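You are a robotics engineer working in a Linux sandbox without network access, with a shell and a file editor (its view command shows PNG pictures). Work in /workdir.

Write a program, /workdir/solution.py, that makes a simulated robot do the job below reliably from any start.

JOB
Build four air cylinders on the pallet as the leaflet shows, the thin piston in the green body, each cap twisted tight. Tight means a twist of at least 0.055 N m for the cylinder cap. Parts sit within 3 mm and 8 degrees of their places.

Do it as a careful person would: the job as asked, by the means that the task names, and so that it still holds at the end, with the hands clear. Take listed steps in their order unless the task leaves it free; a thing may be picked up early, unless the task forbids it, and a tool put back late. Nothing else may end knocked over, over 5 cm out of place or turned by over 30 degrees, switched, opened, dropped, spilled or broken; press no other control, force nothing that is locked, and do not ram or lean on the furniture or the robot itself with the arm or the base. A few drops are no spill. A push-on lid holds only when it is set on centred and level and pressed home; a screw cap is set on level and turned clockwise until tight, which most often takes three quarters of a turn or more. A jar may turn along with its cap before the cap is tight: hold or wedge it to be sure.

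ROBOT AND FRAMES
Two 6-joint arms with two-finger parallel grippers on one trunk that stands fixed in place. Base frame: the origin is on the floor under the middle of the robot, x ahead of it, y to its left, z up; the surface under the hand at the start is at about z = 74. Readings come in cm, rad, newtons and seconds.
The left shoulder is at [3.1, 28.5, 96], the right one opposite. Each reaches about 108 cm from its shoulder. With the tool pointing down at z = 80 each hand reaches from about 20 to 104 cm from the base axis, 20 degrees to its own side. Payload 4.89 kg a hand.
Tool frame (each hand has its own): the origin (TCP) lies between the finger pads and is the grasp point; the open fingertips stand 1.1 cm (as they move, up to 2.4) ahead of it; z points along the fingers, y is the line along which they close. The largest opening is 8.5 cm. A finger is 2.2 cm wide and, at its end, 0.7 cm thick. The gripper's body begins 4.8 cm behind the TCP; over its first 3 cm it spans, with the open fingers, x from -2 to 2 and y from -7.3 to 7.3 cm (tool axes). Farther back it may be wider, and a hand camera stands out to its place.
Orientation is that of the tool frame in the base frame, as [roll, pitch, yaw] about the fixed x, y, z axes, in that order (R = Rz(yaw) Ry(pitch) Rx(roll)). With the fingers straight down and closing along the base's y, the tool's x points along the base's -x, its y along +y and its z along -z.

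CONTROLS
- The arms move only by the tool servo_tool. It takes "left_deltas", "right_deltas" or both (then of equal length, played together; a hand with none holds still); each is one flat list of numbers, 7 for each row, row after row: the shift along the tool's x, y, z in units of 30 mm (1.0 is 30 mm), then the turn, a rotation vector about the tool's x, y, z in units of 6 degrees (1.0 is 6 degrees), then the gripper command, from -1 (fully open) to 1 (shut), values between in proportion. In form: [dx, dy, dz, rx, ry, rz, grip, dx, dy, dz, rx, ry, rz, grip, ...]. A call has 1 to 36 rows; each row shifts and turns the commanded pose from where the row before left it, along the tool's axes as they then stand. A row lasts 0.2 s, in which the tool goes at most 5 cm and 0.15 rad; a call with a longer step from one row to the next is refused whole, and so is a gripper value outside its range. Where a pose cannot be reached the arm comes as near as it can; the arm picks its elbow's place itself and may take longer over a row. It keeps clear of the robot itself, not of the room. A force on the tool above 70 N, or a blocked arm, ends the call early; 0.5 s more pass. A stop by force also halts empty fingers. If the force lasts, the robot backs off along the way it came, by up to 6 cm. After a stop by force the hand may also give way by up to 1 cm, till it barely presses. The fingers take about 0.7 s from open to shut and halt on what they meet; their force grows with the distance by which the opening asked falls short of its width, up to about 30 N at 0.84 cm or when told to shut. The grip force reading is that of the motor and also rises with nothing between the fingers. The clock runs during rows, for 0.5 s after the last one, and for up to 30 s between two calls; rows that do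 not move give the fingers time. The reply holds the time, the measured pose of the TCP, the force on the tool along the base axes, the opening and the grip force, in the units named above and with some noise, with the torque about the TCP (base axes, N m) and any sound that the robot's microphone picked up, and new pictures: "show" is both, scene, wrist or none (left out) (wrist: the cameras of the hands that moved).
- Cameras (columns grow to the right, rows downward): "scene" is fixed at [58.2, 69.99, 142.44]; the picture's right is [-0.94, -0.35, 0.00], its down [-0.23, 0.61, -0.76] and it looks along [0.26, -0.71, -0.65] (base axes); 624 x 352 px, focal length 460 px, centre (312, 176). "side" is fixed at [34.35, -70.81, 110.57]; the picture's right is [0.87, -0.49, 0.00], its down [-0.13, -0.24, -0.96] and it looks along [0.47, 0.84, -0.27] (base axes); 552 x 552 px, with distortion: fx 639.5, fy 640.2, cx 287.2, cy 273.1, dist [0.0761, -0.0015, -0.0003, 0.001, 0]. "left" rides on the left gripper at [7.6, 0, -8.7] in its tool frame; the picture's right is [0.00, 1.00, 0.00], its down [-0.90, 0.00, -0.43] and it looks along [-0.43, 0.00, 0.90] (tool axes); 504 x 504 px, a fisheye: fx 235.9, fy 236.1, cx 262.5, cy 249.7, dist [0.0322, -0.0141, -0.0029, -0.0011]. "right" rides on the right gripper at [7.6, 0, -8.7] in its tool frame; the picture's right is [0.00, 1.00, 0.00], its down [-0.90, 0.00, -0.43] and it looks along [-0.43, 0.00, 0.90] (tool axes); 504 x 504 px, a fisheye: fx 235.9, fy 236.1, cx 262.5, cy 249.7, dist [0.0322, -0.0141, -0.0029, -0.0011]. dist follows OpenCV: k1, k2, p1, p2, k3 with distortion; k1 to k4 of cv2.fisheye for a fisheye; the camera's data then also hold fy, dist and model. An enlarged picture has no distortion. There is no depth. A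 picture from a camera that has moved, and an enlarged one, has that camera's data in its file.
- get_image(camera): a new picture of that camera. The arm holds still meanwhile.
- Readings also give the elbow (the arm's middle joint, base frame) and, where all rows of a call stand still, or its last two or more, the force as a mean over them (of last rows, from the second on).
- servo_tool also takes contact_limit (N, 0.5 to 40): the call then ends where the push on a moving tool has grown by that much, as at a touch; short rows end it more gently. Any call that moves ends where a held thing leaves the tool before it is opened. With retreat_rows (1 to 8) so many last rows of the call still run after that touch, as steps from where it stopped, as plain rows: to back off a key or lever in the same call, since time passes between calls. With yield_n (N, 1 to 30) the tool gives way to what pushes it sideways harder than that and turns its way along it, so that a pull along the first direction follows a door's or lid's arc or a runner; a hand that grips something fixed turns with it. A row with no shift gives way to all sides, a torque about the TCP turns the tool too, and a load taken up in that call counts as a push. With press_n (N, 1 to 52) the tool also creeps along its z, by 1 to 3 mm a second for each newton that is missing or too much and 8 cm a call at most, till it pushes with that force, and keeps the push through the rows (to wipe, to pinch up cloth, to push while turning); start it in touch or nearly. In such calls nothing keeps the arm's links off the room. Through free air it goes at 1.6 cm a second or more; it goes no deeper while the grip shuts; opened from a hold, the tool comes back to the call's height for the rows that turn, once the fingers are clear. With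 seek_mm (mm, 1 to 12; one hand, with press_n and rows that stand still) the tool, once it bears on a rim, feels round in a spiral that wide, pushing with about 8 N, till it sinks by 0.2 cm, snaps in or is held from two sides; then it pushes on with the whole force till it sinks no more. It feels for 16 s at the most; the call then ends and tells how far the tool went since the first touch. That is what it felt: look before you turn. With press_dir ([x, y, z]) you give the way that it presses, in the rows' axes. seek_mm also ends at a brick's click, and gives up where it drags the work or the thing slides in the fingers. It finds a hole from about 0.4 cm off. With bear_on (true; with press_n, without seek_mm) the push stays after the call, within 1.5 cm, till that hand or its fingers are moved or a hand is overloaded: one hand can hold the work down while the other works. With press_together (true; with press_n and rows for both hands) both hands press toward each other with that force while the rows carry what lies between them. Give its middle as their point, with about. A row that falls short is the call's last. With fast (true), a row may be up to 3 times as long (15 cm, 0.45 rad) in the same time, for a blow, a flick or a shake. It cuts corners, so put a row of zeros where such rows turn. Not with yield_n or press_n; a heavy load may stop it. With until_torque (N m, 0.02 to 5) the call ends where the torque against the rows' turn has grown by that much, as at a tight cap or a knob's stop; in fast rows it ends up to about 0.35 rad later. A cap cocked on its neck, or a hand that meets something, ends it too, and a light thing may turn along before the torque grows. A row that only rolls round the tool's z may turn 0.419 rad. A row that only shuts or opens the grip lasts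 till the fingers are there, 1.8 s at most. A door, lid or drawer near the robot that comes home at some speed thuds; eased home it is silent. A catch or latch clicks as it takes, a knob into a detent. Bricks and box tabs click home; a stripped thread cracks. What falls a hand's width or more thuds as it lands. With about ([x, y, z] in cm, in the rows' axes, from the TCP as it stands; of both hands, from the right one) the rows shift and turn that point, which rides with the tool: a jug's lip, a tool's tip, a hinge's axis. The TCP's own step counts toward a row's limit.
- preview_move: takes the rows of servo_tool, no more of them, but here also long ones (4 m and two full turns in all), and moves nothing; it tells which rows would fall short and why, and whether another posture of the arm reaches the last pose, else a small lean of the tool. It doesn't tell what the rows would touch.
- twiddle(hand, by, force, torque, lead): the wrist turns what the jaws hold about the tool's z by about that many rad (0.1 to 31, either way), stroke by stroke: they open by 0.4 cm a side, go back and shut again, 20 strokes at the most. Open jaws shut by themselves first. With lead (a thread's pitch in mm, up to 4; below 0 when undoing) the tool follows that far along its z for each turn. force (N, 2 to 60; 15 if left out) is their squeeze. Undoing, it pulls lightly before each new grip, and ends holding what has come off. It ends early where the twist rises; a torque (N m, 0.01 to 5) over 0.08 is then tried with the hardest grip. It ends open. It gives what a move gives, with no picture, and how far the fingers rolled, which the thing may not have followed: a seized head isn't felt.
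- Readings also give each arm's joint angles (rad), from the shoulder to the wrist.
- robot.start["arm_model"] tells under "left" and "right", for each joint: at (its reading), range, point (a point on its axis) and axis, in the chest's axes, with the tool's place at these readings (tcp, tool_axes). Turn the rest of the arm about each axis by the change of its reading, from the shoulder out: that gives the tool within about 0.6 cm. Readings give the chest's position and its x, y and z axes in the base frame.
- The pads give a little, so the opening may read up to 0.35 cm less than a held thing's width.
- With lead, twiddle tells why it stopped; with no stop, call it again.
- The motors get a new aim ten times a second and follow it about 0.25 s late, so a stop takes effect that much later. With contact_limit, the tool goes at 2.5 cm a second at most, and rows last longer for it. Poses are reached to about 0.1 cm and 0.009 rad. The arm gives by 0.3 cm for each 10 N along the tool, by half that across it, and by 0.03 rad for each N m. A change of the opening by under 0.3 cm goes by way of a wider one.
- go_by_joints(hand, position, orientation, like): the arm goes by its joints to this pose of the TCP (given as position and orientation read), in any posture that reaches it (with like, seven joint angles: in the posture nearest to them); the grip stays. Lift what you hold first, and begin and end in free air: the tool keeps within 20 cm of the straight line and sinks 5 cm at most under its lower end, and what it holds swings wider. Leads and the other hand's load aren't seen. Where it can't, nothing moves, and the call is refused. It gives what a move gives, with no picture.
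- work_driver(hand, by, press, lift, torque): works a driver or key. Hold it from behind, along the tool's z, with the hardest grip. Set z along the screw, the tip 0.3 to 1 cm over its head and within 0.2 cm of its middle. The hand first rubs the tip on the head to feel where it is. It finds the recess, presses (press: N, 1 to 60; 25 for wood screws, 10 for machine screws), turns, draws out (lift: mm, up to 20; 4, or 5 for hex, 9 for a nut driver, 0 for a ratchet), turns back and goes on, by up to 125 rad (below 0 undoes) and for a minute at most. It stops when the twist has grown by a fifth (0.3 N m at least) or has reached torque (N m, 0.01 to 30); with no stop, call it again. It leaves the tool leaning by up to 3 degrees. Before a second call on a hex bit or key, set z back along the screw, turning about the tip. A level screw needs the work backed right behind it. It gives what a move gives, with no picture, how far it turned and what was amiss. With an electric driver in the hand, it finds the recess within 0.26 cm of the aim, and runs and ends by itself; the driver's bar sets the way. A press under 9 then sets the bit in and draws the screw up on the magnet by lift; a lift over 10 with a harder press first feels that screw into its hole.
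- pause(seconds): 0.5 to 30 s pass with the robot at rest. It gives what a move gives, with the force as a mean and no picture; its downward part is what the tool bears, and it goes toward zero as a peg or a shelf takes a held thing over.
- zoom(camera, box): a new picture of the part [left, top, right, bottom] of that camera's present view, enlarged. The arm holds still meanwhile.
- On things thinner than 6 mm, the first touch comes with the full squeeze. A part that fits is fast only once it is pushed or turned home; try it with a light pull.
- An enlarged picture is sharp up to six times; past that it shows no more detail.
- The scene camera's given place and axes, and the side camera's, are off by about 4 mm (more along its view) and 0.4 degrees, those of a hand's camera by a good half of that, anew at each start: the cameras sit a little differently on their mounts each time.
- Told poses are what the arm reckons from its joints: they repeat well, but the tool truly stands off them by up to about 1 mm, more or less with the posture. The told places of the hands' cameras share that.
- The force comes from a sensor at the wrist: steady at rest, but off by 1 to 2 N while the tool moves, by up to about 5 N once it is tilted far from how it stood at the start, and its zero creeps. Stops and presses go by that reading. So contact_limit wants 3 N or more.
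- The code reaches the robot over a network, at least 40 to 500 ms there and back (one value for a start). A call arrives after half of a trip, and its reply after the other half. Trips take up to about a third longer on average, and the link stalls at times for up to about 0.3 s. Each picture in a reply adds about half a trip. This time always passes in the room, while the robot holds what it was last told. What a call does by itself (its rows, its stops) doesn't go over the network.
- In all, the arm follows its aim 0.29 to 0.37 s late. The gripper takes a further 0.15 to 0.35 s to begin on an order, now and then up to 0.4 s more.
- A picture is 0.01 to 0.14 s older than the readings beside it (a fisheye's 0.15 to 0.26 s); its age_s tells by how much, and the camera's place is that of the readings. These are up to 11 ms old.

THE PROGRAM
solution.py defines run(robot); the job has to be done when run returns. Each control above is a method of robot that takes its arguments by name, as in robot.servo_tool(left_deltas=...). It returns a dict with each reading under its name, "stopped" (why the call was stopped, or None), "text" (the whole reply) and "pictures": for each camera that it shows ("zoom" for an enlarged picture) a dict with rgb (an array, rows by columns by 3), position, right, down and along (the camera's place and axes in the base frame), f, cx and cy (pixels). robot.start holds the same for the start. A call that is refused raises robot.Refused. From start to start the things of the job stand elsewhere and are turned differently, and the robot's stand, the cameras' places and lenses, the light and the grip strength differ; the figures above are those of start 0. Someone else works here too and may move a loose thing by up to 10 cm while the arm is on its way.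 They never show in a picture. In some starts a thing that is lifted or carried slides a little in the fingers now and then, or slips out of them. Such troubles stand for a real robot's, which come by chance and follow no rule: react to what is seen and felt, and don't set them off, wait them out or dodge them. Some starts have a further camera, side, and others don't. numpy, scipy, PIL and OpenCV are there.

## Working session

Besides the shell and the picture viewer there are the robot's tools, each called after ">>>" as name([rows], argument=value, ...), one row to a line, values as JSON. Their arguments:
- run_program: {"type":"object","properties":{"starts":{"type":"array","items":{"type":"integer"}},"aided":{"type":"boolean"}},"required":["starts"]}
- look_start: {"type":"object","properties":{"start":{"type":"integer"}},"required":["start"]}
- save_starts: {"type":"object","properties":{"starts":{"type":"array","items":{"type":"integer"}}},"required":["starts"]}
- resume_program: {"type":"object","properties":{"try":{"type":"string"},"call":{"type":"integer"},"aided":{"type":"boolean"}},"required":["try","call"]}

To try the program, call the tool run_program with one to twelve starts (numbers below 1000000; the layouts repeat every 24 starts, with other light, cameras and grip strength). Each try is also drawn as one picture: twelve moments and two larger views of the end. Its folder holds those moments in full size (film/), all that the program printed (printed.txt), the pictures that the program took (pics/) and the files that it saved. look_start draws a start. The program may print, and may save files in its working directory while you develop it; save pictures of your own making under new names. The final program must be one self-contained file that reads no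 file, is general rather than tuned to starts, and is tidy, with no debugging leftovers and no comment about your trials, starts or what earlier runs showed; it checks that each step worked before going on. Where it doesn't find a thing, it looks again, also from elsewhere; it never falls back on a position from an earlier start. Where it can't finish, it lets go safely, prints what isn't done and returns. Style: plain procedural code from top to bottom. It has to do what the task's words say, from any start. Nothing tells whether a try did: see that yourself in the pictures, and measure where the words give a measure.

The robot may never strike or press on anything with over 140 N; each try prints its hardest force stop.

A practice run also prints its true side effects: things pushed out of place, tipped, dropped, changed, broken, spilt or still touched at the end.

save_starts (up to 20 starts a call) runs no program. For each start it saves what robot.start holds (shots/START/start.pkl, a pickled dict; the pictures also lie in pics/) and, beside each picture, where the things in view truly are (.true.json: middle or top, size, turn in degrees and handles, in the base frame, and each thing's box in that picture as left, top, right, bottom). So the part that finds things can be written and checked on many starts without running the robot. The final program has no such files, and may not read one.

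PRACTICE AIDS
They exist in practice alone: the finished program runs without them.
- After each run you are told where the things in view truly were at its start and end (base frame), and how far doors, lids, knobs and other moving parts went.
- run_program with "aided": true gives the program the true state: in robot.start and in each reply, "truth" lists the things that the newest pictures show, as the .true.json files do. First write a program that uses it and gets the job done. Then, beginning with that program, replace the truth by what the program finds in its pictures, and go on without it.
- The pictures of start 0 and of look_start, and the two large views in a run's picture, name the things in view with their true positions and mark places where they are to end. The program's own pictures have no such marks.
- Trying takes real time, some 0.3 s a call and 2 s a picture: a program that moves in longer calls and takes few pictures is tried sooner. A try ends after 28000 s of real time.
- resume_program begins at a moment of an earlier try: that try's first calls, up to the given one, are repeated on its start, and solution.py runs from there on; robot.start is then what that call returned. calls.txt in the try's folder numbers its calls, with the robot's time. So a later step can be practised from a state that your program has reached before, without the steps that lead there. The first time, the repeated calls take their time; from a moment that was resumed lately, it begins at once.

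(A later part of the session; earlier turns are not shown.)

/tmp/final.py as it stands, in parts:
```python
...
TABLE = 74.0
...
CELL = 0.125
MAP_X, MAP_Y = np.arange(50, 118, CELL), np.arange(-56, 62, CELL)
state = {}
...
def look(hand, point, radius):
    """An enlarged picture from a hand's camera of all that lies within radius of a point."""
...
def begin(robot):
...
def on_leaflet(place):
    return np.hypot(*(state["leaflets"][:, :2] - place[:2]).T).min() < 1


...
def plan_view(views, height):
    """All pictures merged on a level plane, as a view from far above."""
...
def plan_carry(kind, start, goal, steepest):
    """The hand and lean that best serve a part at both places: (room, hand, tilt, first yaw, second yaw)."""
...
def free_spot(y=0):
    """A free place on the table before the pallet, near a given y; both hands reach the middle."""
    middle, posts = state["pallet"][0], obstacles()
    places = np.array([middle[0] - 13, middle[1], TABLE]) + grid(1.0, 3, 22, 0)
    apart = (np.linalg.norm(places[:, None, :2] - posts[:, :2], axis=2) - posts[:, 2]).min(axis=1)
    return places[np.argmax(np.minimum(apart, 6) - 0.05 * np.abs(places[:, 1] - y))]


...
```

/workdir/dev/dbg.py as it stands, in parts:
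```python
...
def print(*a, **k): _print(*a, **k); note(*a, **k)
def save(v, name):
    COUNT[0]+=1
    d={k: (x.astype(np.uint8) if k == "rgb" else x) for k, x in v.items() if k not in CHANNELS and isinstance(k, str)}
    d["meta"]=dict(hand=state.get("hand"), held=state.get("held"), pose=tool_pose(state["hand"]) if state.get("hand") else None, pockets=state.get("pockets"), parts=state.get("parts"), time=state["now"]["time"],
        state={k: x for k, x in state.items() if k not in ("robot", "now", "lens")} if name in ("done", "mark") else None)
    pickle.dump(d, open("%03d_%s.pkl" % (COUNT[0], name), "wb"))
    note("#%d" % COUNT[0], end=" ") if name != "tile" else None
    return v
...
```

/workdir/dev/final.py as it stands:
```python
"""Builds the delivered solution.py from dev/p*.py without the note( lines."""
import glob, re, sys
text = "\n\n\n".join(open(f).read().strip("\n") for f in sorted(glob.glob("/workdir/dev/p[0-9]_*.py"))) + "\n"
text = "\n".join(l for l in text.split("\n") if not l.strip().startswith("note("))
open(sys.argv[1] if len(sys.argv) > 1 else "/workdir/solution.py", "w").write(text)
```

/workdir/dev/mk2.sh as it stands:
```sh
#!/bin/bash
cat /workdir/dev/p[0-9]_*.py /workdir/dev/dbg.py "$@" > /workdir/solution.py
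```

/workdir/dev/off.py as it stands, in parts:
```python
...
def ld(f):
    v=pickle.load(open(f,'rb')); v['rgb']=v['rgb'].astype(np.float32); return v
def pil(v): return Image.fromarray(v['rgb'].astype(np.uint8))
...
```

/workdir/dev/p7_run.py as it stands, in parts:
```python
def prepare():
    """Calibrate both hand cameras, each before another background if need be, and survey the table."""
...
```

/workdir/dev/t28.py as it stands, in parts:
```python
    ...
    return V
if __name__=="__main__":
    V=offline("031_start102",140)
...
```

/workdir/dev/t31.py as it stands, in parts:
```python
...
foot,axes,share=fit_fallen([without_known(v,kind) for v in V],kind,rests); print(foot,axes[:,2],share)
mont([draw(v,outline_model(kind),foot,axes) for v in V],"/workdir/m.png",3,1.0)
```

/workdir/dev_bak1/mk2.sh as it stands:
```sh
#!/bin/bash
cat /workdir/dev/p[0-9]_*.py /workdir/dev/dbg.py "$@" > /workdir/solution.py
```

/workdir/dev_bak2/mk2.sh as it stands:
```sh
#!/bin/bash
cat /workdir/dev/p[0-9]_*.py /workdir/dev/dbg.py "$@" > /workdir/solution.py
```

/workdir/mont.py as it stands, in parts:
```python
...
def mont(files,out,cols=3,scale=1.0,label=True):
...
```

>>> run_program(starts=[12,13,14,15,16,17,18,19,20,21,22,23])

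```text
start 12: the program ran to its end; ended at 2010 s after 847 calls; force stops 0; side effects: none; picture: runs/034_start12/film.png
truly, at the start (base frame, cm): assembly pallet middle [89.9, -1.7, 76.0], turned 6.0 degrees; wide-bore cylinder body middle [78.4, -11.8, 75.2], turned 2.0 degrees; wide piston middle [70.5, 26.0, 75.0], turned 69.0 degrees; coil spring middle [79.7, 5.1, 74.7], turned 170.0 degrees; narrow-bore cylinder body middle [86.2, 19.4, 75.1], turned -113.0 degrees; thin piston middle [95.1, 27.5, 75.0], turned -5.0 degrees; coil spring middle [86.5, -24.7, 74.7], turned 92.0 degrees; wide-bore cylinder body middle [93.8, 12.7, 75.2], turned 59.0 degrees; wide piston middle [92.1, 21.1, 75.0], turned 147.0 degrees; coil spring middle [76.1, 12.9, 74.7], turned 160.0 degrees; wide-bore cylinder body middle [85.0, 12.2, 75.2], turned 10.0 degrees; wide piston middle [70.5, -8.3, 75.0], turned -50.0 degrees; coil spring middle [69.4, 5.5, 74.7], turned -126.0 degrees; cylinder cap middle [94.4, -29.4, 74.4], turned 146.0 degrees; cylinder cap middle [71.5, -30.9, 74.4], turned -79.0 degrees; cylinder cap middle [91.1, -17.1, 74.4], turned -26.0 degrees
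truly, at the end (base frame, cm): assembly pallet middle [90.3, -1.7, 76.0], turned 6.0 degrees; wide-bore cylinder body middle [87.7, -7.9, 78.7], turned -29.0 degrees; wide piston middle [92.9, 4.3, 78.8], turned 5.0 degrees; coil spring middle [94.2, -7.0, 78.9], turned 137.0 degrees; narrow-bore cylinder body middle [86.5, 3.6, 78.6], turned -144.0 degrees; thin piston middle [86.5, 3.6, 78.8], turned -104.0 degrees; coil spring middle [87.9, -7.8, 78.9], turned 62.0 degrees; wide-bore cylinder body middle [94.2, -7.0, 78.7], turned 70.0 degrees; wide piston middle [94.2, -7.0, 78.8], turned 119.0 degrees; coil spring middle [92.9, 4.2, 78.9], turned 134.0 degrees; wide-bore cylinder body middle [92.9, 4.3, 78.7], turned -1.0 degrees; wide piston middle [87.8, -7.9, 78.8], turned -88.0 degrees; coil spring middle [86.5, 3.6, 78.9], turned -155.0 degrees; cylinder cap middle [94.2, -7.0, 80.0], turned 135.0 degrees; cylinder cap middle [87.7, -7.9, 80.0], turned -135.0 degrees; cylinder cap middle [86.5, 3.6, 79.7], turned -103.0 degrees
Trouble: the orange body is not seen in its place.
Trouble: the wide piston is not seen in its place.
Trouble: the wide piston is not seen in its place.
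Trouble: the spring is not seen in its place.
Trouble: the fingers missed the spring.
Trouble: the fallen spring cannot be reached.
Trouble: the fingers missed the spring.
Trouble: no spring was found.
Trouble: the fallen spring cannot be reached.
Cylinder 1 (orange body): done.
Cylinder 2 (silver body): done.
Cylinder 3 (green body): done.
Cylinder 4 (orange body): done.

start 13: the program ran to its end; ended at 766 s after 435 calls; force stops 0; side effects: none; picture: runs/034_start13/film.png
truly, at the start (base frame, cm): assembly pallet middle [79.1, -2.8, 76.0], turned -7.0 degrees; wide-bore cylinder body middle [69.5, 11.9, 75.2], turned 118.0 degrees; wide piston middle [64.3, 3.4, 75.0], turned 88.0 degrees; coil spring middle [59.0, 22.8, 74.7], turned -25.0 degrees; narrow-bore cylinder body middle [81.1, 13.7, 75.1], turned 100.0 degrees; thin piston middle [81.3, -24.6, 75.0], turned 12.0 degrees; coil spring middle [61.8, -13.5, 74.7], turned 74.0 degrees; wide-bore cylinder body middle [61.9, -2.3, 75.2], turned -87.0 degrees; wide piston middle [72.4, 17.8, 75.0], turned 74.0 degrees; coil spring middle [68.4, -21.1, 74.7], turned -7.0 degrees; wide-bore cylinder body middle [81.9, 20.8, 75.2], turned 93.0 degrees; wide piston middle [69.9, 22.3, 75.0], turned 34.0 degrees; coil spring middle [68.0, -0.5, 74.7], turned 64.0 degrees; cylinder cap middle [78.3, -32.6, 74.4], turned -10.0 degrees; cylinder cap middle [64.2, -28.6, 74.4], turned 121.0 degrees; cylinder cap middle [81.4, -16.4, 74.4], turned -23.0 degrees
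truly, at the end (base frame, cm): assembly pallet middle [79.2, -2.8, 76.0], turned -7.0 degrees; wide-bore cylinder body middle [75.2, -8.2, 78.7], turned 88.0 degrees; wide piston middle [81.7, -8.9, 78.8], turned 53.0 degrees; narrow-bore cylinder body middle [76.5, 3.3, 78.6], turned 69.0 degrees; thin piston middle [76.5, 3.3, 78.8], turned -32.0 degrees; coil spring middle [75.3, -8.2, 78.9], turned 48.0 degrees; wide-bore cylinder body middle [81.7, -9.0, 78.7], turned -118.0 degrees; wide piston middle [75.2, -8.2, 78.8], turned 41.0 degrees; coil spring middle [81.7, -9.0, 78.9], turned -43.0 degrees; wide-bore cylinder body middle [83.1, 2.5, 78.7], turned 61.0 degrees; wide piston middle [83.1, 2.4, 78.8], turned 4.0 degrees; coil spring middle [83.1, 2.4, 78.9], turned 28.0 degrees; cylinder cap middle [81.7, -9.0, 80.0], turned 38.0 degrees; cylinder cap middle [75.2, -8.2, 80.0], turned 65.0 degrees; cylinder cap middle [83.1, 2.5, 80.0], turned -133.0 degrees; cylinder cap middle [76.5, 3.3, 79.7], turned -155.0 degrees
Trouble: the spring is not where it was.
Cylinder 1 (orange body): done.
Cylinder 2 (silver body): done.
Cylinder 3 (green body): done.
Cylinder 4 (orange body): done.

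start 14: the program ran to its end; ended at 933 s after 448 calls; force stops 0; side effects: none; picture: runs/034_start14/film.png
truly, at the start (base frame, cm): assembly pallet middle [91.1, 2.8, 76.0], turned -3.0 degrees; wide-bore cylinder body middle [75.0, 24.6, 75.2], turned -179.0 degrees; wide piston middle [95.6, 23.0, 75.0], turned -104.0 degrees; coil spring middle [87.2, -28.9, 74.7], turned -178.0 degrees; narrow-bore cylinder body middle [89.4, 20.2, 75.1], turned -115.0 degrees; thin piston middle [81.0, 13.0, 75.0], turned 148.0 degrees; coil spring middle [78.7, -11.0, 74.7], turned -98.0 degrees; wide-bore cylinder body middle [84.2, 30.8, 75.2], turned -36.0 degrees; wide piston middle [78.8, 2.5, 75.0], turned -1.0 degrees; coil spring middle [69.2, -23.4, 74.7], turned -114.0 degrees; wide-bore cylinder body middle [95.4, 29.4, 75.2], turned 53.0 degrees; wide piston middle [73.4, 2.5, 75.0], turned -8.0 degrees; coil spring middle [84.0, -9.9, 74.7], turned -67.0 degrees; cylinder cap middle [71.7, 8.7, 74.4], turned -177.0 degrees; cylinder cap middle [84.2, -20.1, 74.4], turned 52.0 degrees; cylinder cap middle [73.9, -9.9, 74.4], turned -9.0 degrees
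truly, at the end (base frame, cm): assembly pallet middle [91.4, 2.8, 76.0], turned -3.0 degrees; wide-bore cylinder body middle [87.8, -2.8, 78.7], turned 125.0 degrees; wide piston middle [95.0, 8.3, 78.8], turned -156.0 degrees; coil spring middle [94.2, -3.0, 78.9], turned -127.0 degrees; narrow-bore cylinder body middle [88.3, 8.7, 78.6], turned -144.0 degrees; thin piston middle [88.3, 8.7, 78.8], turned 113.0 degrees; coil spring middle [95.0, 8.2, 78.9], turned -140.0 degrees; wide-bore cylinder body middle [94.4, -3.2, 78.7], turned -150.0 degrees; wide piston middle [87.8, -2.8, 78.8], turned -32.0 degrees; coil spring middle [87.9, -2.8, 78.9], turned -147.0 degrees; wide-bore cylinder body middle [94.9, 8.3, 78.7], turned 17.0 degrees; wide piston middle [94.3, -3.1, 78.8], turned -27.0 degrees; coil spring middle [88.4, 8.6, 78.9], turned -111.0 degrees; cylinder cap middle [88.3, 8.7, 79.7], turned 126.0 degrees; cylinder cap middle [87.8, -2.8, 80.0], turned -5.0 degrees; cylinder cap middle [94.9, 8.3, 80.0], turned -86.0 degrees
Trouble: the thin piston is not where it was.
Cylinder 1 (orange body): done.
Cylinder 2 (silver body): done.
Cylinder 3 (green body): done.
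Cylinder 4 (orange body): done.

start 15: the program ran to its end; ended at 979 s after 462 calls; force stops 0; side effects: none; picture: runs/034_start15/film.png
truly, at the start (base frame, cm): assembly pallet middle [85.3, 9.4, 76.0], turned -10.0 degrees; wide-bore cylinder body middle [69.0, 5.1, 75.2], turned -59.0 degrees; wide piston middle [84.7, 34.6, 75.0], turned 100.0 degrees; coil spring middle [66.2, 10.9, 74.7], turned 87.0 degrees; narrow-bore cylinder body middle [79.2, 31.2, 75.1], turned -127.0 degrees; thin piston middle [69.8, 18.3, 75.0], turned 36.0 degrees; coil spring middle [81.3, -12.6, 74.7], turned -8.0 degrees; wide-bore cylinder body middle [68.3, 28.2, 75.2], turned 105.0 degrees; wide piston middle [71.7, 22.4, 75.0], turned 57.0 degrees; coil spring middle [79.3, 23.3, 74.7], turned 48.0 degrees; wide-bore cylinder body middle [86.2, 28.3, 75.2], turned -11.0 degrees; wide piston middle [72.3, 35.5, 75.0], turned 48.0 degrees; coil spring middle [87.0, -10.7, 74.7], turned 123.0 degrees; cylinder cap middle [70.2, -6.9, 74.4], turned 29.0 degrees; cylinder cap middle [80.6, -5.5, 74.4], turned -143.0 degrees; cylinder cap middle [80.4, -21.9, 74.4], turned 101.0 degrees
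truly, at the end (base frame, cm): assembly pallet middle [85.4, 9.5, 76.0], turned -11.0 degrees; wide-bore cylinder body middle [81.1, 4.3, 78.7], turned -91.0 degrees; wide piston middle [87.5, 3.1, 78.8], turned 114.0 degrees; coil spring middle [89.7, 14.5, 78.9], turned 53.0 degrees; narrow-bore cylinder body middle [83.2, 15.7, 78.6], turned -159.0 degrees; thin piston middle [83.2, 15.8, 78.8], turned -32.0 degrees; coil spring middle [87.6, 3.1, 78.9], turned -37.0 degrees; wide-bore cylinder body middle [87.6, 3.1, 78.7], turned 74.0 degrees; wide piston middle [81.1, 4.4, 78.8], turned 31.0 degrees; coil spring middle [83.2, 15.8, 78.9], turned 35.0 degrees; wide-bore cylinder body middle [89.7, 14.5, 78.7], turned -42.0 degrees; wide piston middle [89.7, 14.4, 78.8], turned 42.0 degrees; coil spring middle [81.1, 4.3, 78.9], turned 93.0 degrees; cylinder cap middle [89.7, 14.5, 80.0], turned -27.0 degrees; cylinder cap middle [83.2, 15.7, 79.7], turned 138.0 degrees; cylinder cap middle [87.6, 3.1, 80.0], turned 154.0 degrees
Trouble: the left hand did not arrive (stopped in row 14 (left hand): the held thing left the tool; the commanded pose is now the measured one).
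Cylinder 1 (orange body): done.
Cylinder 2 (silver body): done.
Cylinder 3 (green body): done.
Cylinder 4 (orange body): done.

start 16: the program ran to its end; ended at 910 s after 412 calls; force stops 0; side effects: none; picture: runs/034_start16/film.png
truly, at the start (base frame, cm): assembly pallet middle [89.0, 4.3, 76.0], turned -10.0 degrees; wide-bore cylinder body middle [76.5, 12.2, 75.2], turned 4.0 degrees; wide piston middle [79.8, 20.5, 75.0], turned 75.0 degrees; coil spring middle [82.7, -9.4, 74.7], turned -96.0 degrees; narrow-bore cylinder body middle [88.9, 31.6, 75.1], turned -12.0 degrees; thin piston middle [71.9, -10.0, 75.0], turned -126.0 degrees; coil spring middle [79.2, -8.7, 74.7], turned -133.0 degrees; wide-bore cylinder body middle [80.9, 25.8, 75.2], turned 18.0 degrees; wide piston middle [73.4, 19.8, 75.0], turned -141.0 degrees; coil spring middle [70.5, 4.4, 74.7], turned -162.0 degrees; wide-bore cylinder body middle [92.5, 24.4, 75.2], turned 127.0 degrees; wide piston middle [85.1, 17.7, 75.0], turned 90.0 degrees; coil spring middle [80.7, -21.6, 74.7], turned -75.0 degrees; cylinder cap middle [77.1, 3.7, 74.4], turned -98.0 degrees; cylinder cap middle [90.3, -17.4, 74.4], turned 173.0 degrees; cylinder cap middle [99.5, -25.0, 74.4], turned -165.0 degrees
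truly, at the end (base frame, cm): assembly pallet middle [89.1, 4.4, 76.0], turned -11.0 degrees; wide-bore cylinder body middle [84.8, -0.7, 78.7], turned -27.0 degrees; wide piston middle [93.4, 9.5, 78.8], turned 40.0 degrees; coil spring middle [84.8, -0.7, 78.9], turned -132.0 degrees; narrow-bore cylinder body middle [86.9, 10.6, 78.6], turned -97.0 degrees; thin piston middle [86.9, 10.6, 78.8], turned -157.0 degrees; coil spring middle [93.4, 9.5, 78.9], turned -144.0 degrees; wide-bore cylinder body middle [91.2, -1.9, 78.7], turned -54.0 degrees; wide piston middle [84.7, -0.7, 78.8], turned -175.0 degrees; coil spring middle [86.9, 10.6, 78.9], turned 165.0 degrees; wide-bore cylinder body middle [93.4, 9.4, 78.7], turned 96.0 degrees; wide piston middle [91.3, -1.9, 78.8], turned 94.0 degrees; coil spring middle [91.3, -1.9, 78.9], turned -87.0 degrees; cylinder cap middle [86.9, 10.6, 79.7], turned -155.0 degrees; cylinder cap middle [84.8, -0.7, 80.0], turned 115.0 degrees; cylinder cap middle [91.2, -1.9, 80.0], turned 138.0 degrees
Cylinder 1 (orange body): done.
Cylinder 2 (silver body): done.
Cylinder 3 (green body): done.
Cylinder 4 (orange body): done.

start 17: the program ran to its end; ended at 837 s after 432 calls; force stops 0; side effects: none; picture: runs/034_start17/film.png
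truly, at the start (base frame, cm): assembly pallet middle [88.5, 13.0, 76.0], turned 0.0 degrees; wide-bore cylinder body middle [77.9, 37.3, 75.2], turned -65.0 degrees; wide piston middle [76.3, 16.7, 75.0], turned -100.0 degrees; coil spring middle [85.9, 32.8, 74.7], turned 58.0 degrees; narrow-bore cylinder body middle [103.4, 41.7, 75.1], turned 54.0 degrees; thin piston middle [77.0, 9.6, 75.0], turned 4.0 degrees; coil spring middle [74.2, 28.1, 74.7], turned 90.0 degrees; wide-bore cylinder body middle [88.7, 27.4, 75.2], turned 69.0 degrees; wide piston middle [70.2, 24.4, 75.0], turned -113.0 degrees; coil spring middle [75.9, -6.0, 74.7], turned 171.0 degrees; wide-bore cylinder body middle [79.6, 27.4, 75.2], turned -83.0 degrees; wide piston middle [75.1, 4.9, 75.0], turned 105.0 degrees; coil spring middle [73.6, -12.2, 74.7], turned 133.0 degrees; cylinder cap middle [76.7, -0.8, 74.4], turned -114.0 degrees; cylinder cap middle [80.4, -11.3, 74.4], turned -5.0 degrees; cylinder cap middle [84.9, -4.4, 74.4], turned -57.0 degrees
truly, at the end (base frame, cm): assembly pallet middle [88.6, 13.0, 76.0], turned 0.0 degrees; wide-bore cylinder body middle [91.8, 18.7, 78.7], turned -96.0 degrees; wide piston middle [91.9, 7.2, 78.8], turned -109.0 degrees; coil spring middle [92.0, 18.6, 78.9], turned 25.0 degrees; narrow-bore cylinder body middle [85.3, 18.7, 78.6], turned 3.0 degrees; thin piston middle [85.2, 18.8, 78.8], turned -31.0 degrees; coil spring middle [85.2, 18.8, 78.9], turned 58.0 degrees; wide-bore cylinder body middle [91.8, 7.2, 78.7], turned 77.0 degrees; wide piston middle [91.8, 18.6, 78.8], turned -139.0 degrees; coil spring middle [91.8, 7.2, 78.9], turned 92.0 degrees; wide-bore cylinder body middle [85.2, 7.2, 78.7], turned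 -114.0 degrees; wide piston middle [85.2, 7.2, 78.8], turned 76.0 degrees; coil spring middle [85.2, 7.3, 78.9], turned 102.0 degrees; cylinder cap middle [91.8, 18.7, 80.0], turned -171.0 degrees; cylinder cap middle [85.2, 7.2, 80.0], turned -22.0 degrees; cylinder cap middle [85.3, 18.7, 79.7], turned -113.0 degrees
Trouble: the wide piston is not where it was.
Cylinder 1 (orange body): done.
Cylinder 2 (silver body): done.
Cylinder 3 (green body): done.
Cylinder 4 (orange body): done.

start 18: the program ran to its end; ended at 926 s after 441 calls; force stops 0; side effects: none; picture: runs/034_start18/film.png
truly, at the start (base frame, cm): assembly pallet middle [88.0, 1.9, 76.0], turned 4.0 degrees; wide-bore cylinder body middle [107.2, 20.6, 75.2], turned 70.0 degrees; wide piston middle [78.1, 10.0, 75.0], turned 125.0 degrees; coil spring middle [92.1, -32.2, 74.7], turned -10.0 degrees; narrow-bore cylinder body middle [73.3, 25.0, 75.1], turned -159.0 degrees; thin piston middle [86.0, -11.8, 75.0], turned 43.0 degrees; wide-bore cylinder body middle [88.7, 19.0, 75.2], turned -166.0 degrees; wide piston middle [73.6, 4.1, 75.0], turned 109.0 degrees; coil spring middle [90.1, -15.9, 74.7], turned -91.0 degrees; wide-bore cylinder body middle [82.3, 17.1, 75.2], turned -173.0 degrees; wide piston middle [69.4, 7.8, 75.0], turned 139.0 degrees; coil spring middle [71.3, -20.2, 74.7], turned 50.0 degrees; cylinder cap middle [88.2, -21.6, 74.4], turned -170.0 degrees; cylinder cap middle [81.7, -21.7, 74.4], turned -2.0 degrees; cylinder cap middle [76.3, -28.7, 74.4], turned -125.0 degrees; cylinder cap middle [78.0, -14.8, 74.4], turned 53.0 degrees
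truly, at the end (base frame, cm): assembly pallet middle [88.1, 1.9, 76.0], turned 4.0 degrees; wide-bore cylinder body middle [107.2, 20.6, 75.2], turned 70.0 degrees; wide piston middle [90.9, 7.9, 78.8], turned 76.0 degrees; coil spring middle [92.1, -32.2, 74.7], turned -10.0 degrees; narrow-bore cylinder body middle [84.3, 7.4, 78.6], turned 170.0 degrees; thin piston middle [84.3, 7.4, 78.8], turned 21.0 degrees; wide-bore cylinder body middle [91.7, -3.7, 78.7], turned 112.0 degrees; wide piston middle [73.6, 4.1, 75.0], turned 109.0 degrees; coil spring middle [84.4, 7.4, 78.9], turned -114.0 degrees; wide-bore cylinder body middle [90.9, 7.9, 78.7], turned 131.0 degrees; wide piston middle [91.8, -3.7, 78.8], turned 111.0 degrees; coil spring middle [91.8, -3.8, 78.9], turned 52.0 degrees; cylinder cap middle [84.3, 7.4, 79.7], turned 153.0 degrees; cylinder cap middle [91.7, -3.7, 80.0], turned -54.0 degrees; cylinder cap middle [76.3, -28.7, 74.4], turned -125.0 degrees; cylinder cap middle [90.9, 7.9, 80.0], turned -13.0 degrees
Trouble: the orange body cannot be reached.
Trouble: the orange body cannot be reached.
Trouble: the orange body cannot be reached.
Trouble: the orange body cannot be reached.
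Trouble: the orange body cannot be reached.
Trouble: the orange body cannot be reached.
Trouble: the orange body cannot be reached.
Trouble: the orange body cannot be reached.
Cylinder 1 (orange body): done.
Cylinder 2 (silver body): done.
Cylinder 3 (green body): done.
Cylinder 4 (orange body): not done: orange body, wide piston, spring, cap, tightening.

start 19: the program ran to its end; ended at 771 s after 424 calls; force stops 0; side effects: none; picture: runs/034_start19/film.png
truly, at the start (base frame, cm): assembly pallet middle [89.8, 10.5, 76.0], turned -8.0 degrees; wide-bore cylinder body middle [72.0, -4.4, 75.2], turned -50.0 degrees; wide piston middle [74.8, 19.3, 75.0], turned -149.0 degrees; coil spring middle [74.6, -19.3, 74.7], turned -172.0 degrees; narrow-bore cylinder body middle [81.7, 37.5, 75.1], turned 113.0 degrees; thin piston middle [90.6, -9.6, 75.0], turned -180.0 degrees; coil spring middle [79.3, 18.0, 74.7], turned 148.0 degrees; wide-bore cylinder body middle [94.0, 25.1, 75.2], turned -122.0 degrees; wide piston middle [81.7, 27.3, 75.0], turned -159.0 degrees; coil spring middle [95.8, -5.3, 74.7], turned 17.0 degrees; wide-bore cylinder body middle [67.9, 23.7, 75.2], turned 116.0 degrees; wide piston middle [78.0, -3.7, 75.0], turned 169.0 degrees; coil spring middle [80.4, -21.3, 74.7], turned -81.0 degrees; cylinder cap middle [80.1, -12.3, 74.4], turned 69.0 degrees; cylinder cap middle [77.8, 8.3, 74.4], turned 92.0 degrees; cylinder cap middle [86.8, -16.3, 74.4], turned 13.0 degrees
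truly, at the end (base frame, cm): assembly pallet middle [89.9, 10.5, 76.0], turned -8.0 degrees; wide-bore cylinder body middle [85.8, 5.3, 78.7], turned -81.0 degrees; wide piston middle [85.8, 5.3, 78.8], turned -174.0 degrees; coil spring middle [85.7, 5.2, 78.9], turned 173.0 degrees; narrow-bore cylinder body middle [87.5, 16.7, 78.6], turned 22.0 degrees; thin piston middle [87.5, 16.7, 78.8], turned 179.0 degrees; coil spring middle [87.5, 16.6, 78.9], turned 116.0 degrees; wide-bore cylinder body middle [92.3, 4.3, 78.7], turned -143.0 degrees; wide piston middle [94.0, 15.7, 78.8], turned 174.0 degrees; coil spring middle [94.0, 15.8, 78.9], turned -19.0 degrees; wide-bore cylinder body middle [94.0, 15.7, 78.7], turned 84.0 degrees; wide piston middle [92.2, 4.4, 78.8], turned 152.0 degrees; coil spring middle [92.3, 4.3, 78.9], turned 11.0 degrees; cylinder cap middle [94.0, 15.7, 80.0], turned 11.0 degrees; cylinder cap middle [87.5, 16.7, 79.7], turned 36.0 degrees; cylinder cap middle [85.8, 5.3, 80.0], turned -15.0 degrees
Cylinder 1 (orange body): done.
Cylinder 2 (silver body): done.
Cylinder 3 (green body): done.
Cylinder 4 (orange body): done.

start 20: the program ran to its end; ended at 837 s after 455 calls; force stops 0; side effects: none; picture: runs/034_start20/film.png
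truly, at the start (base frame, cm): assembly pallet middle [90.6, 2.5, 76.0], turned -2.0 degrees; wide-bore cylinder body middle [86.1, -20.2, 75.2], turned -116.0 degrees; wide piston middle [72.9, 2.1, 75.0], turned -7.0 degrees; coil spring middle [75.2, -25.1, 74.7], turned -90.0 degrees; narrow-bore cylinder body middle [94.7, 23.2, 75.1], turned 17.0 degrees; thin piston middle [89.2, 25.8, 75.0], turned 34.0 degrees; coil spring middle [88.7, -13.0, 74.7], turned 109.0 degrees; wide-bore cylinder body middle [72.6, -7.1, 75.2], turned 104.0 degrees; wide piston middle [72.7, 21.4, 75.0], turned 107.0 degrees; coil spring middle [67.2, -12.6, 74.7], turned 100.0 degrees; wide-bore cylinder body middle [78.3, 19.4, 75.2], turned 179.0 degrees; wide piston middle [81.2, 26.4, 75.0], turned -4.0 degrees; coil spring middle [92.1, -21.3, 74.7], turned -4.0 degrees; cylinder cap middle [75.3, -17.3, 74.4], turned 141.0 degrees; cylinder cap middle [73.6, 11.9, 74.4], turned 40.0 degrees; cylinder cap middle [81.9, -10.3, 74.4], turned 6.0 degrees
truly, at the end (base frame, cm): assembly pallet middle [90.8, 2.5, 76.0], turned -3.0 degrees; wide-bore cylinder body middle [87.2, -3.1, 78.7], turned -147.0 degrees; wide piston middle [93.8, -3.5, 78.8], turned -17.0 degrees; coil spring middle [93.9, -3.4, 78.9], turned -117.0 degrees; narrow-bore cylinder body middle [87.7, 8.4, 78.6], turned -22.0 degrees; thin piston middle [87.8, 8.4, 78.8], turned -3.0 degrees; coil spring middle [87.8, 8.4, 78.9], turned 79.0 degrees; wide-bore cylinder body middle [93.8, -3.4, 78.7], turned 77.0 degrees; wide piston middle [87.2, -3.0, 78.8], turned 74.0 degrees; coil spring middle [94.3, 8.0, 78.9], turned 67.0 degrees; wide-bore cylinder body middle [94.3, 8.1, 78.7], turned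 149.0 degrees; wide piston middle [94.4, 8.1, 78.8], turned -30.0 degrees; coil spring middle [87.2, -3.1, 78.9], turned -40.0 degrees; cylinder cap middle [87.2, -3.1, 80.0], turned 84.0 degrees; cylinder cap middle [87.7, 8.4, 79.7], turned -26.0 degrees; cylinder cap middle [94.3, 8.1, 80.0], turned -61.0 degrees
Trouble: the spring is not where it was.
Cylinder 1 (orange body): done.
Cylinder 2 (silver body): done.
Cylinder 3 (green body): done.
Cylinder 4 (orange body): done.

start 21: the program ran to its end; ended at 846 s after 434 calls; force stops 0; side effects: none; picture: runs/034_start21/film.png
truly, at the start (base frame, cm): assembly pallet middle [90.1, 13.1, 76.0], turned 4.0 degrees; wide-bore cylinder body middle [77.1, 30.7, 75.2], turned 81.0 degrees; wide piston middle [71.5, 41.6, 75.0], turned -8.0 degrees; coil spring middle [79.0, 35.8, 74.7], turned 158.0 degrees; narrow-bore cylinder body middle [90.6, 35.0, 75.1], turned -92.0 degrees; thin piston middle [95.4, 35.7, 75.0], turned -126.0 degrees; coil spring middle [83.3, -6.0, 74.7], turned 33.0 degrees; wide-bore cylinder body middle [78.8, 4.0, 75.2], turned 23.0 degrees; wide piston middle [84.9, 29.9, 75.0], turned 101.0 degrees; coil spring middle [75.5, 20.8, 74.7], turned 55.0 degrees; wide-bore cylinder body middle [68.8, 31.5, 75.2], turned -166.0 degrees; wide piston middle [94.9, -4.0, 75.0], turned 54.0 degrees; coil spring middle [79.3, 11.7, 74.7], turned -139.0 degrees; cylinder cap middle [72.6, 14.0, 74.4], turned -41.0 degrees; cylinder cap middle [71.2, -18.1, 74.4], turned -44.0 degrees; cylinder cap middle [92.8, -15.3, 74.4], turned -17.0 degrees
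truly, at the end (base frame, cm): assembly pallet middle [90.3, 13.0, 76.0], turned 5.0 degrees; wide-bore cylinder body middle [87.4, 7.0, 78.7], turned 39.0 degrees; wide piston middle [93.1, 19.0, 78.8], turned -98.0 degrees; coil spring middle [93.0, 19.0, 78.9], turned 129.0 degrees; narrow-bore cylinder body middle [86.5, 18.4, 78.6], turned -123.0 degrees; thin piston middle [86.5, 18.5, 78.8], turned -157.0 degrees; coil spring middle [87.4, 6.9, 78.9], turned 2.0 degrees; wide-bore cylinder body middle [94.1, 7.5, 78.7], turned -10.0 degrees; wide piston middle [94.1, 7.6, 78.8], turned 78.0 degrees; coil spring middle [86.5, 18.4, 78.9], turned 25.0 degrees; wide-bore cylinder body middle [93.0, 18.9, 78.7], turned 163.0 degrees; wide piston middle [87.3, 6.9, 78.8], turned 5.0 degrees; coil spring middle [94.1, 7.5, 78.9], turned -173.0 degrees; cylinder cap middle [93.0, 18.9, 80.0], turned -98.0 degrees; cylinder cap middle [87.4, 7.0, 80.0], turned -101.0 degrees; cylinder cap middle [94.1, 7.5, 80.0], turned -95.0 degrees
Cylinder 1 (orange body): done.
Cylinder 2 (silver body): done.
Cylinder 3 (green body): done.
Cylinder 4 (orange body): done.

start 22: the program ran to its end; ended at 896 s after 406 calls; force stops 0; side effects: none; picture: runs/034_start22/film.png
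truly, at the start (base frame, cm): assembly pallet middle [85.9, 2.6, 76.0], turned -3.0 degrees; wide-bore cylinder body middle [72.5, 23.9, 75.2], turned 70.0 degrees; wide piston middle [91.5, 22.1, 75.0], turned 137.0 degrees; coil spring middle [67.4, 28.1, 74.7], turned 88.0 degrees; narrow-bore cylinder body middle [66.7, 16.2, 75.1], turned -2.0 degrees; thin piston middle [87.5, 15.1, 75.0], turned -48.0 degrees; wide-bore cylinder body middle [80.5, 17.0, 75.2], turned -114.0 degrees; wide piston middle [68.9, 8.7, 75.0], turned 99.0 degrees; coil spring middle [75.0, 3.6, 74.7], turned -76.0 degrees; wide-bore cylinder body middle [81.5, 29.1, 75.2], turned 97.0 degrees; wide piston middle [89.6, -11.8, 75.0], turned -20.0 degrees; coil spring middle [71.3, 0.4, 74.7], turned -112.0 degrees; cylinder cap middle [80.3, -24.5, 74.4], turned 178.0 degrees; cylinder cap middle [69.8, -5.4, 74.4], turned -93.0 degrees; cylinder cap middle [84.3, -17.3, 74.4], turned -155.0 degrees; cylinder cap middle [75.8, -17.6, 74.4], turned 41.0 degrees
truly, at the end (base frame, cm): assembly pallet middle [86.0, 2.6, 76.0], turned -4.0 degrees; wide-bore cylinder body middle [82.3, -2.9, 78.7], turned 39.0 degrees; wide piston middle [89.6, 8.1, 78.8], turned 113.0 degrees; coil spring middle [83.0, 8.7, 78.9], turned 55.0 degrees; narrow-bore cylinder body middle [83.0, 8.6, 78.6], turned -34.0 degrees; coil spring middle [88.9, -3.3, 78.9], turned 170.0 degrees; wide-bore cylinder body middle [88.9, -3.3, 78.7], turned -126.0 degrees; wide piston middle [82.3, -2.9, 78.8], turned 78.0 degrees; coil spring middle [89.6, 8.2, 78.9], turned -110.0 degrees; wide-bore cylinder body middle [89.6, 8.1, 78.7], turned 66.0 degrees; wide piston middle [88.9, -3.4, 78.8], turned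 -45.0 degrees; coil spring middle [82.2, -2.7, 78.9], turned -144.0 degrees; cylinder cap middle [88.9, -3.3, 80.0], turned -145.0 degrees; cylinder cap middle [83.0, 8.6, 79.7], turned -150.0 degrees; cylinder cap middle [89.6, 8.1, 80.0], turned 174.0 degrees; cylinder cap middle [82.3, -2.9, 80.0], turned -16.0 degrees
Cylinder 1 (orange body): done.
Cylinder 2 (silver body): done.
Cylinder 3 (green body): done.
Cylinder 4 (orange body): done.

start 23: the program ran to its end; ended at 923 s after 439 calls; force stops 0; side effects: none; picture: runs/034_start23/film.png
truly, at the start (base frame, cm): assembly pallet middle [87.7, 1.4, 76.0], turned 90.0 degrees; wide-bore cylinder body middle [70.9, -1.5, 75.2], turned -56.0 degrees; wide piston middle [91.6, 23.4, 75.0], turned -14.0 degrees; coil spring middle [78.3, 10.1, 74.7], turned 158.0 degrees; narrow-bore cylinder body middle [85.1, 13.8, 75.1], turned 114.0 degrees; thin piston middle [74.8, 5.2, 75.0], turned -43.0 degrees; coil spring middle [68.2, -8.0, 74.7], turned 153.0 degrees; wide-bore cylinder body middle [78.1, 26.6, 75.2], turned 136.0 degrees; wide piston middle [74.1, -8.0, 75.0], turned -29.0 degrees; coil spring middle [83.5, -15.0, 74.7], turned 3.0 degrees; wide-bore cylinder body middle [97.8, 25.1, 75.2], turned 166.0 degrees; wide piston middle [73.7, -24.4, 75.0], turned 9.0 degrees; coil spring middle [88.8, -18.1, 74.7], turned -172.0 degrees; cylinder cap middle [89.5, -12.6, 74.4], turned -43.0 degrees; cylinder cap middle [72.9, -19.1, 74.4], turned -152.0 degrees; cylinder cap middle [92.3, -25.1, 74.4], turned 112.0 degrees
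truly, at the end (base frame, cm): assembly pallet middle [87.8, 1.4, 76.0], turned 90.0 degrees; wide-bore cylinder body middle [93.5, -1.9, 78.7], turned -52.0 degrees; wide piston middle [93.5, 4.7, 78.8], turned -56.0 degrees; coil spring middle [93.5, 4.7, 78.9], turned 167.0 degrees; narrow-bore cylinder body middle [82.0, -1.8, 78.6], turned 52.0 degrees; thin piston middle [81.9, -1.9, 78.8], turned -70.0 degrees; coil spring middle [82.0, 4.9, 78.9], turned 117.0 degrees; wide-bore cylinder body middle [93.5, 4.7, 78.7], turned 59.0 degrees; wide piston middle [82.0, 4.8, 78.8], turned -66.0 degrees; coil spring middle [93.5, -1.9, 78.9], turned 6.0 degrees; wide-bore cylinder body middle [82.0, 4.8, 78.7], turned 125.0 degrees; wide piston middle [93.5, -1.9, 78.8], turned -31.0 degrees; coil spring middle [82.0, -1.9, 78.9], turned 158.0 degrees; cylinder cap middle [93.5, 4.7, 80.0], turned -70.0 degrees; cylinder cap middle [82.0, 4.8, 80.0], turned 106.0 degrees; cylinder cap middle [93.5, -1.9, 80.0], turned 105.0 degrees
Trouble: the spring is not where it was.
Cylinder 1 (orange body): done.
Cylinder 2 (silver body): done.
Cylinder 3 (green body): done.
Cylinder 4 (orange body): done.
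```

```bash
cd /workdir; ls runs/034_start18 runs/034_start18/film; ls runs/034_start12/pics | wc -l; ls runs/034_start12/pics | head -8; head -5 runs/034_start12/calls.txt | cut -c1-200
```

```text
runs/034_start18:
calls.txt
film
film.png
pics
printed.txt
solution.py

runs/034_start18/film:
00_0s.png
01_27s.png
02_87s.png
03_112s.png
04_142s.png
05_216s.png
06_283s.png
07_407s.png
08_509s.png
09_630s.png
10_867s.png
11_926s.png
596
000_left.json
000_left.png
000_right.json
000_right.png
000_scene.json
000_scene.png
000_side.json
000_side.png
1 0.1 s get_image
2 0.2 s get_image
3 2.5 s servo_tool
4 4.7 s servo_tool
5 4.7 s zoom
```

View /workdir/runs/034_start18/film.png

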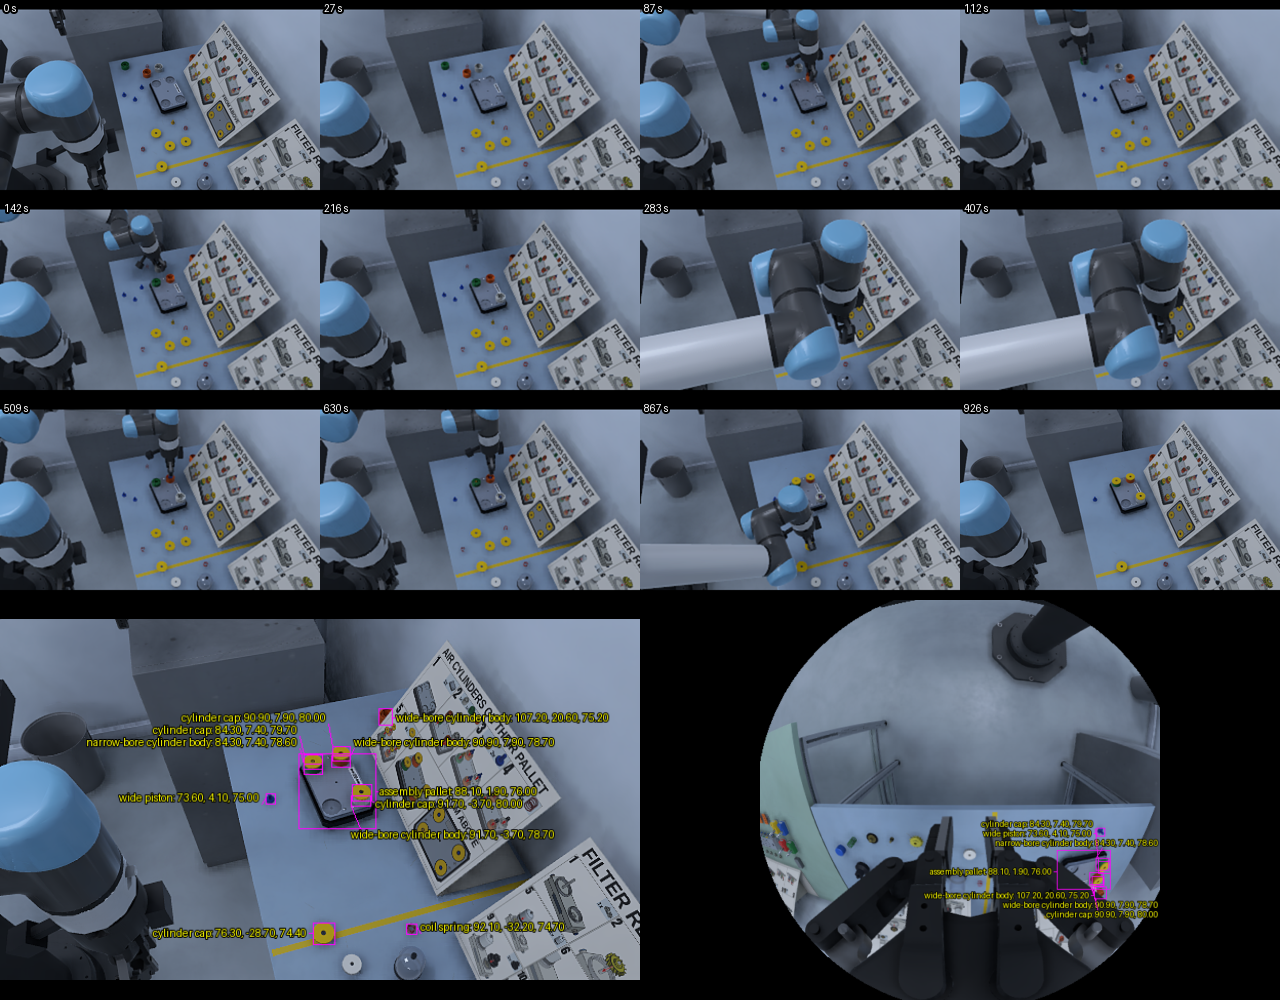

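```bash
cd /workdir/dev; cat > e21.py <<'EOF'


def run(robot):
    begin(robot)
    prepare()
    save(look(state["hand"], np.array([90, 0, 74.0]), 10), "mark")
    for c in ("scene",):
        pickle.dump(robot.get_image(camera=c)["pictures"][c], open("scene.pkl", "wb"))
EOF
./mk2.sh e21.py
```

```text
(no output)
```

>>> run_program(starts=[18,17])

```text
start 18: the program ran to its end; ended at 57 s after 31 calls; force stops 0; side effects: none; picture: runs/035_start18/film.png
truly, at the start (base frame, cm): assembly pallet middle [88.0, 1.9, 76.0], turned 4.0 degrees; wide-bore cylinder body middle [107.2, 20.6, 75.2], turned 70.0 degrees; wide piston middle [78.1, 10.0, 75.0], turned 125.0 degrees; coil spring middle [92.1, -32.2, 74.7], turned -10.0 degrees; narrow-bore cylinder body middle [73.3, 25.0, 75.1], turned -159.0 degrees; thin piston middle [86.0, -11.8, 75.0], turned 43.0 degrees; wide-bore cylinder body middle [88.7, 19.0, 75.2], turned -166.0 degrees; wide piston middle [73.6, 4.1, 75.0], turned 109.0 degrees; coil spring middle [90.1, -15.9, 74.7], turned -91.0 degrees; wide-bore cylinder body middle [82.3, 17.1, 75.2], turned -173.0 degrees; wide piston middle [69.4, 7.8, 75.0], turned 139.0 degrees; coil spring middle [71.3, -20.2, 74.7], turned 50.0 degrees; cylinder cap middle [88.2, -21.6, 74.4], turned -170.0 degrees; cylinder cap middle [81.7, -21.7, 74.4], turned -2.0 degrees; cylinder cap middle [76.3, -28.7, 74.4], turned -125.0 degrees; cylinder cap middle [78.0, -14.8, 74.4], turned 53.0 degrees
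truly, at the end (base frame, cm): assembly pallet middle [88.0, 1.9, 76.0], turned 4.0 degrees; wide-bore cylinder body middle [107.2, 20.6, 75.2], turned 70.0 degrees; wide piston middle [78.1, 10.0, 75.0], turned 125.0 degrees; coil spring middle [92.1, -32.2, 74.7], turned -10.0 degrees; narrow-bore cylinder body middle [73.3, 25.0, 75.1], turned -159.0 degrees; thin piston middle [86.0, -11.8, 75.0], turned 43.0 degrees; coil spring middle [83.7, 22.0, 74.7], turned -88.0 degrees; wide-bore cylinder body middle [88.7, 19.0, 75.2], turned -166.0 degrees; wide piston middle [73.6, 4.1, 75.0], turned 109.0 degrees; coil spring middle [90.1, -15.9, 74.7], turned -91.0 degrees; wide-bore cylinder body middle [82.3, 17.1, 75.2], turned -173.0 degrees; wide piston middle [69.4, 7.8, 75.0], turned 139.0 degrees; coil spring middle [71.3, -20.2, 74.7], turned 50.0 degrees; cylinder cap middle [88.2, -21.6, 74.4], turned -170.0 degrees; cylinder cap middle [81.7, -21.7, 74.4], turned -2.0 degrees; cylinder cap middle [76.3, -28.7, 74.4], turned -125.0 degrees

start 17: the program ran to its end; ended at 60 s after 31 calls; force stops 0; side effects: none; picture: runs/035_start17/film.png
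truly, at the start (base frame, cm): assembly pallet middle [88.5, 13.0, 76.0], turned 0.0 degrees; wide-bore cylinder body middle [77.9, 37.3, 75.2], turned -65.0 degrees; wide piston middle [76.3, 16.7, 75.0], turned -100.0 degrees; coil spring middle [85.9, 32.8, 74.7], turned 58.0 degrees; narrow-bore cylinder body middle [103.4, 41.7, 75.1], turned 54.0 degrees; thin piston middle [77.0, 9.6, 75.0], turned 4.0 degrees; coil spring middle [74.2, 28.1, 74.7], turned 90.0 degrees; wide-bore cylinder body middle [88.7, 27.4, 75.2], turned 69.0 degrees; wide piston middle [70.2, 24.4, 75.0], turned -113.0 degrees; coil spring middle [75.9, -6.0, 74.7], turned 171.0 degrees; wide-bore cylinder body middle [79.6, 27.4, 75.2], turned -83.0 degrees; wide piston middle [75.1, 4.9, 75.0], turned 105.0 degrees; coil spring middle [73.6, -12.2, 74.7], turned 133.0 degrees; cylinder cap middle [76.7, -0.8, 74.4], turned -114.0 degrees; cylinder cap middle [80.4, -11.3, 74.4], turned -5.0 degrees; cylinder cap middle [84.9, -4.4, 74.4], turned -57.0 degrees
truly, at the end (base frame, cm): assembly pallet middle [88.5, 13.0, 76.0], turned 0.0 degrees; wide-bore cylinder body middle [77.9, 37.3, 75.2], turned -65.0 degrees; wide piston middle [76.3, 16.7, 75.0], turned -100.0 degrees; coil spring middle [85.9, 32.8, 74.7], turned 58.0 degrees; narrow-bore cylinder body middle [103.4, 41.7, 75.1], turned 54.0 degrees; thin piston middle [77.0, 9.6, 75.0], turned 4.0 degrees; coil spring middle [74.2, 28.1, 74.7], turned 90.0 degrees; wide-bore cylinder body middle [88.7, 27.4, 75.2], turned 69.0 degrees; wide piston middle [70.2, 24.4, 75.0], turned -113.0 degrees; coil spring middle [75.9, -6.0, 74.7], turned 171.0 degrees; wide-bore cylinder body middle [79.6, 27.4, 75.2], turned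 -83.0 degrees; wide piston middle [75.1, 4.9, 75.0], turned 105.0 degrees; coil spring middle [73.6, -12.2, 74.7], turned 133.0 degrees; cylinder cap middle [76.7, -0.8, 74.4], turned -114.0 degrees; cylinder cap middle [80.4, -11.3, 74.4], turned -5.0 degrees; cylinder cap middle [84.9, -4.4, 74.4], turned -57.0 degrees
```

```bash
cd /workdir; python3 dev/final.py; cd dev; cat > t32.py <<'EOF'
from off import *
def load(run):
    m=ld(glob.glob(f"/workdir/runs/{run}/*_mark.pkl")[0])["meta"]; state.update(m["state"])
    return [ld(f) for f in sorted(glob.glob(f"/workdir/runs/{run}/*_tile.pkl"))]
if __name__=="__main__":
    V=load("035_start18")
    rgb=plan_view(V,TABLE)["rgb"].astype(np.uint8).copy()
    for x,y,r,t in state["fixed"]: cv2.circle(rgb,(int((y-MAP_Y[0])/CELL),int((x-MAP_X[0])/CELL)),1,(255,0,0) if t>90.8 else (255,0,255),-1)
    for x in range(60,118,10): cv2.putText(rgb,str(x),(5,int((x-MAP_X[0])/CELL)),0,0.5,(255,255,0))
    for y in range(-50,62,10): cv2.putText(rgb,str(y),(int((y-MAP_Y[0])/CELL),15),0,0.5,(255,255,0))
    mont([Image.fromarray(rgb[:, 300:]),pil(V[0]),pil(V[1])],"/workdir/m.png",3,0.9)
    L=state["leaflets"]; print("leaflet y max",L[:,1].max(),"x min",L[:,0].min())
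    F=state["fixed"]; C=F[np.abs(F[:,3]-90.7)<1e-6]; print("cab",C[:,1].min())
    print(plan_carry("orange body",np.array([107.2,20.6,74]),free_spot(),40))
EOF
python3 t32.py
```

```text
leaflet y max 15.25 x min 99.25
cab 34.25
(np.float64(-5.381765076351115), 'left', np.float64(25.0), np.int64(-25), np.int64(0))
```

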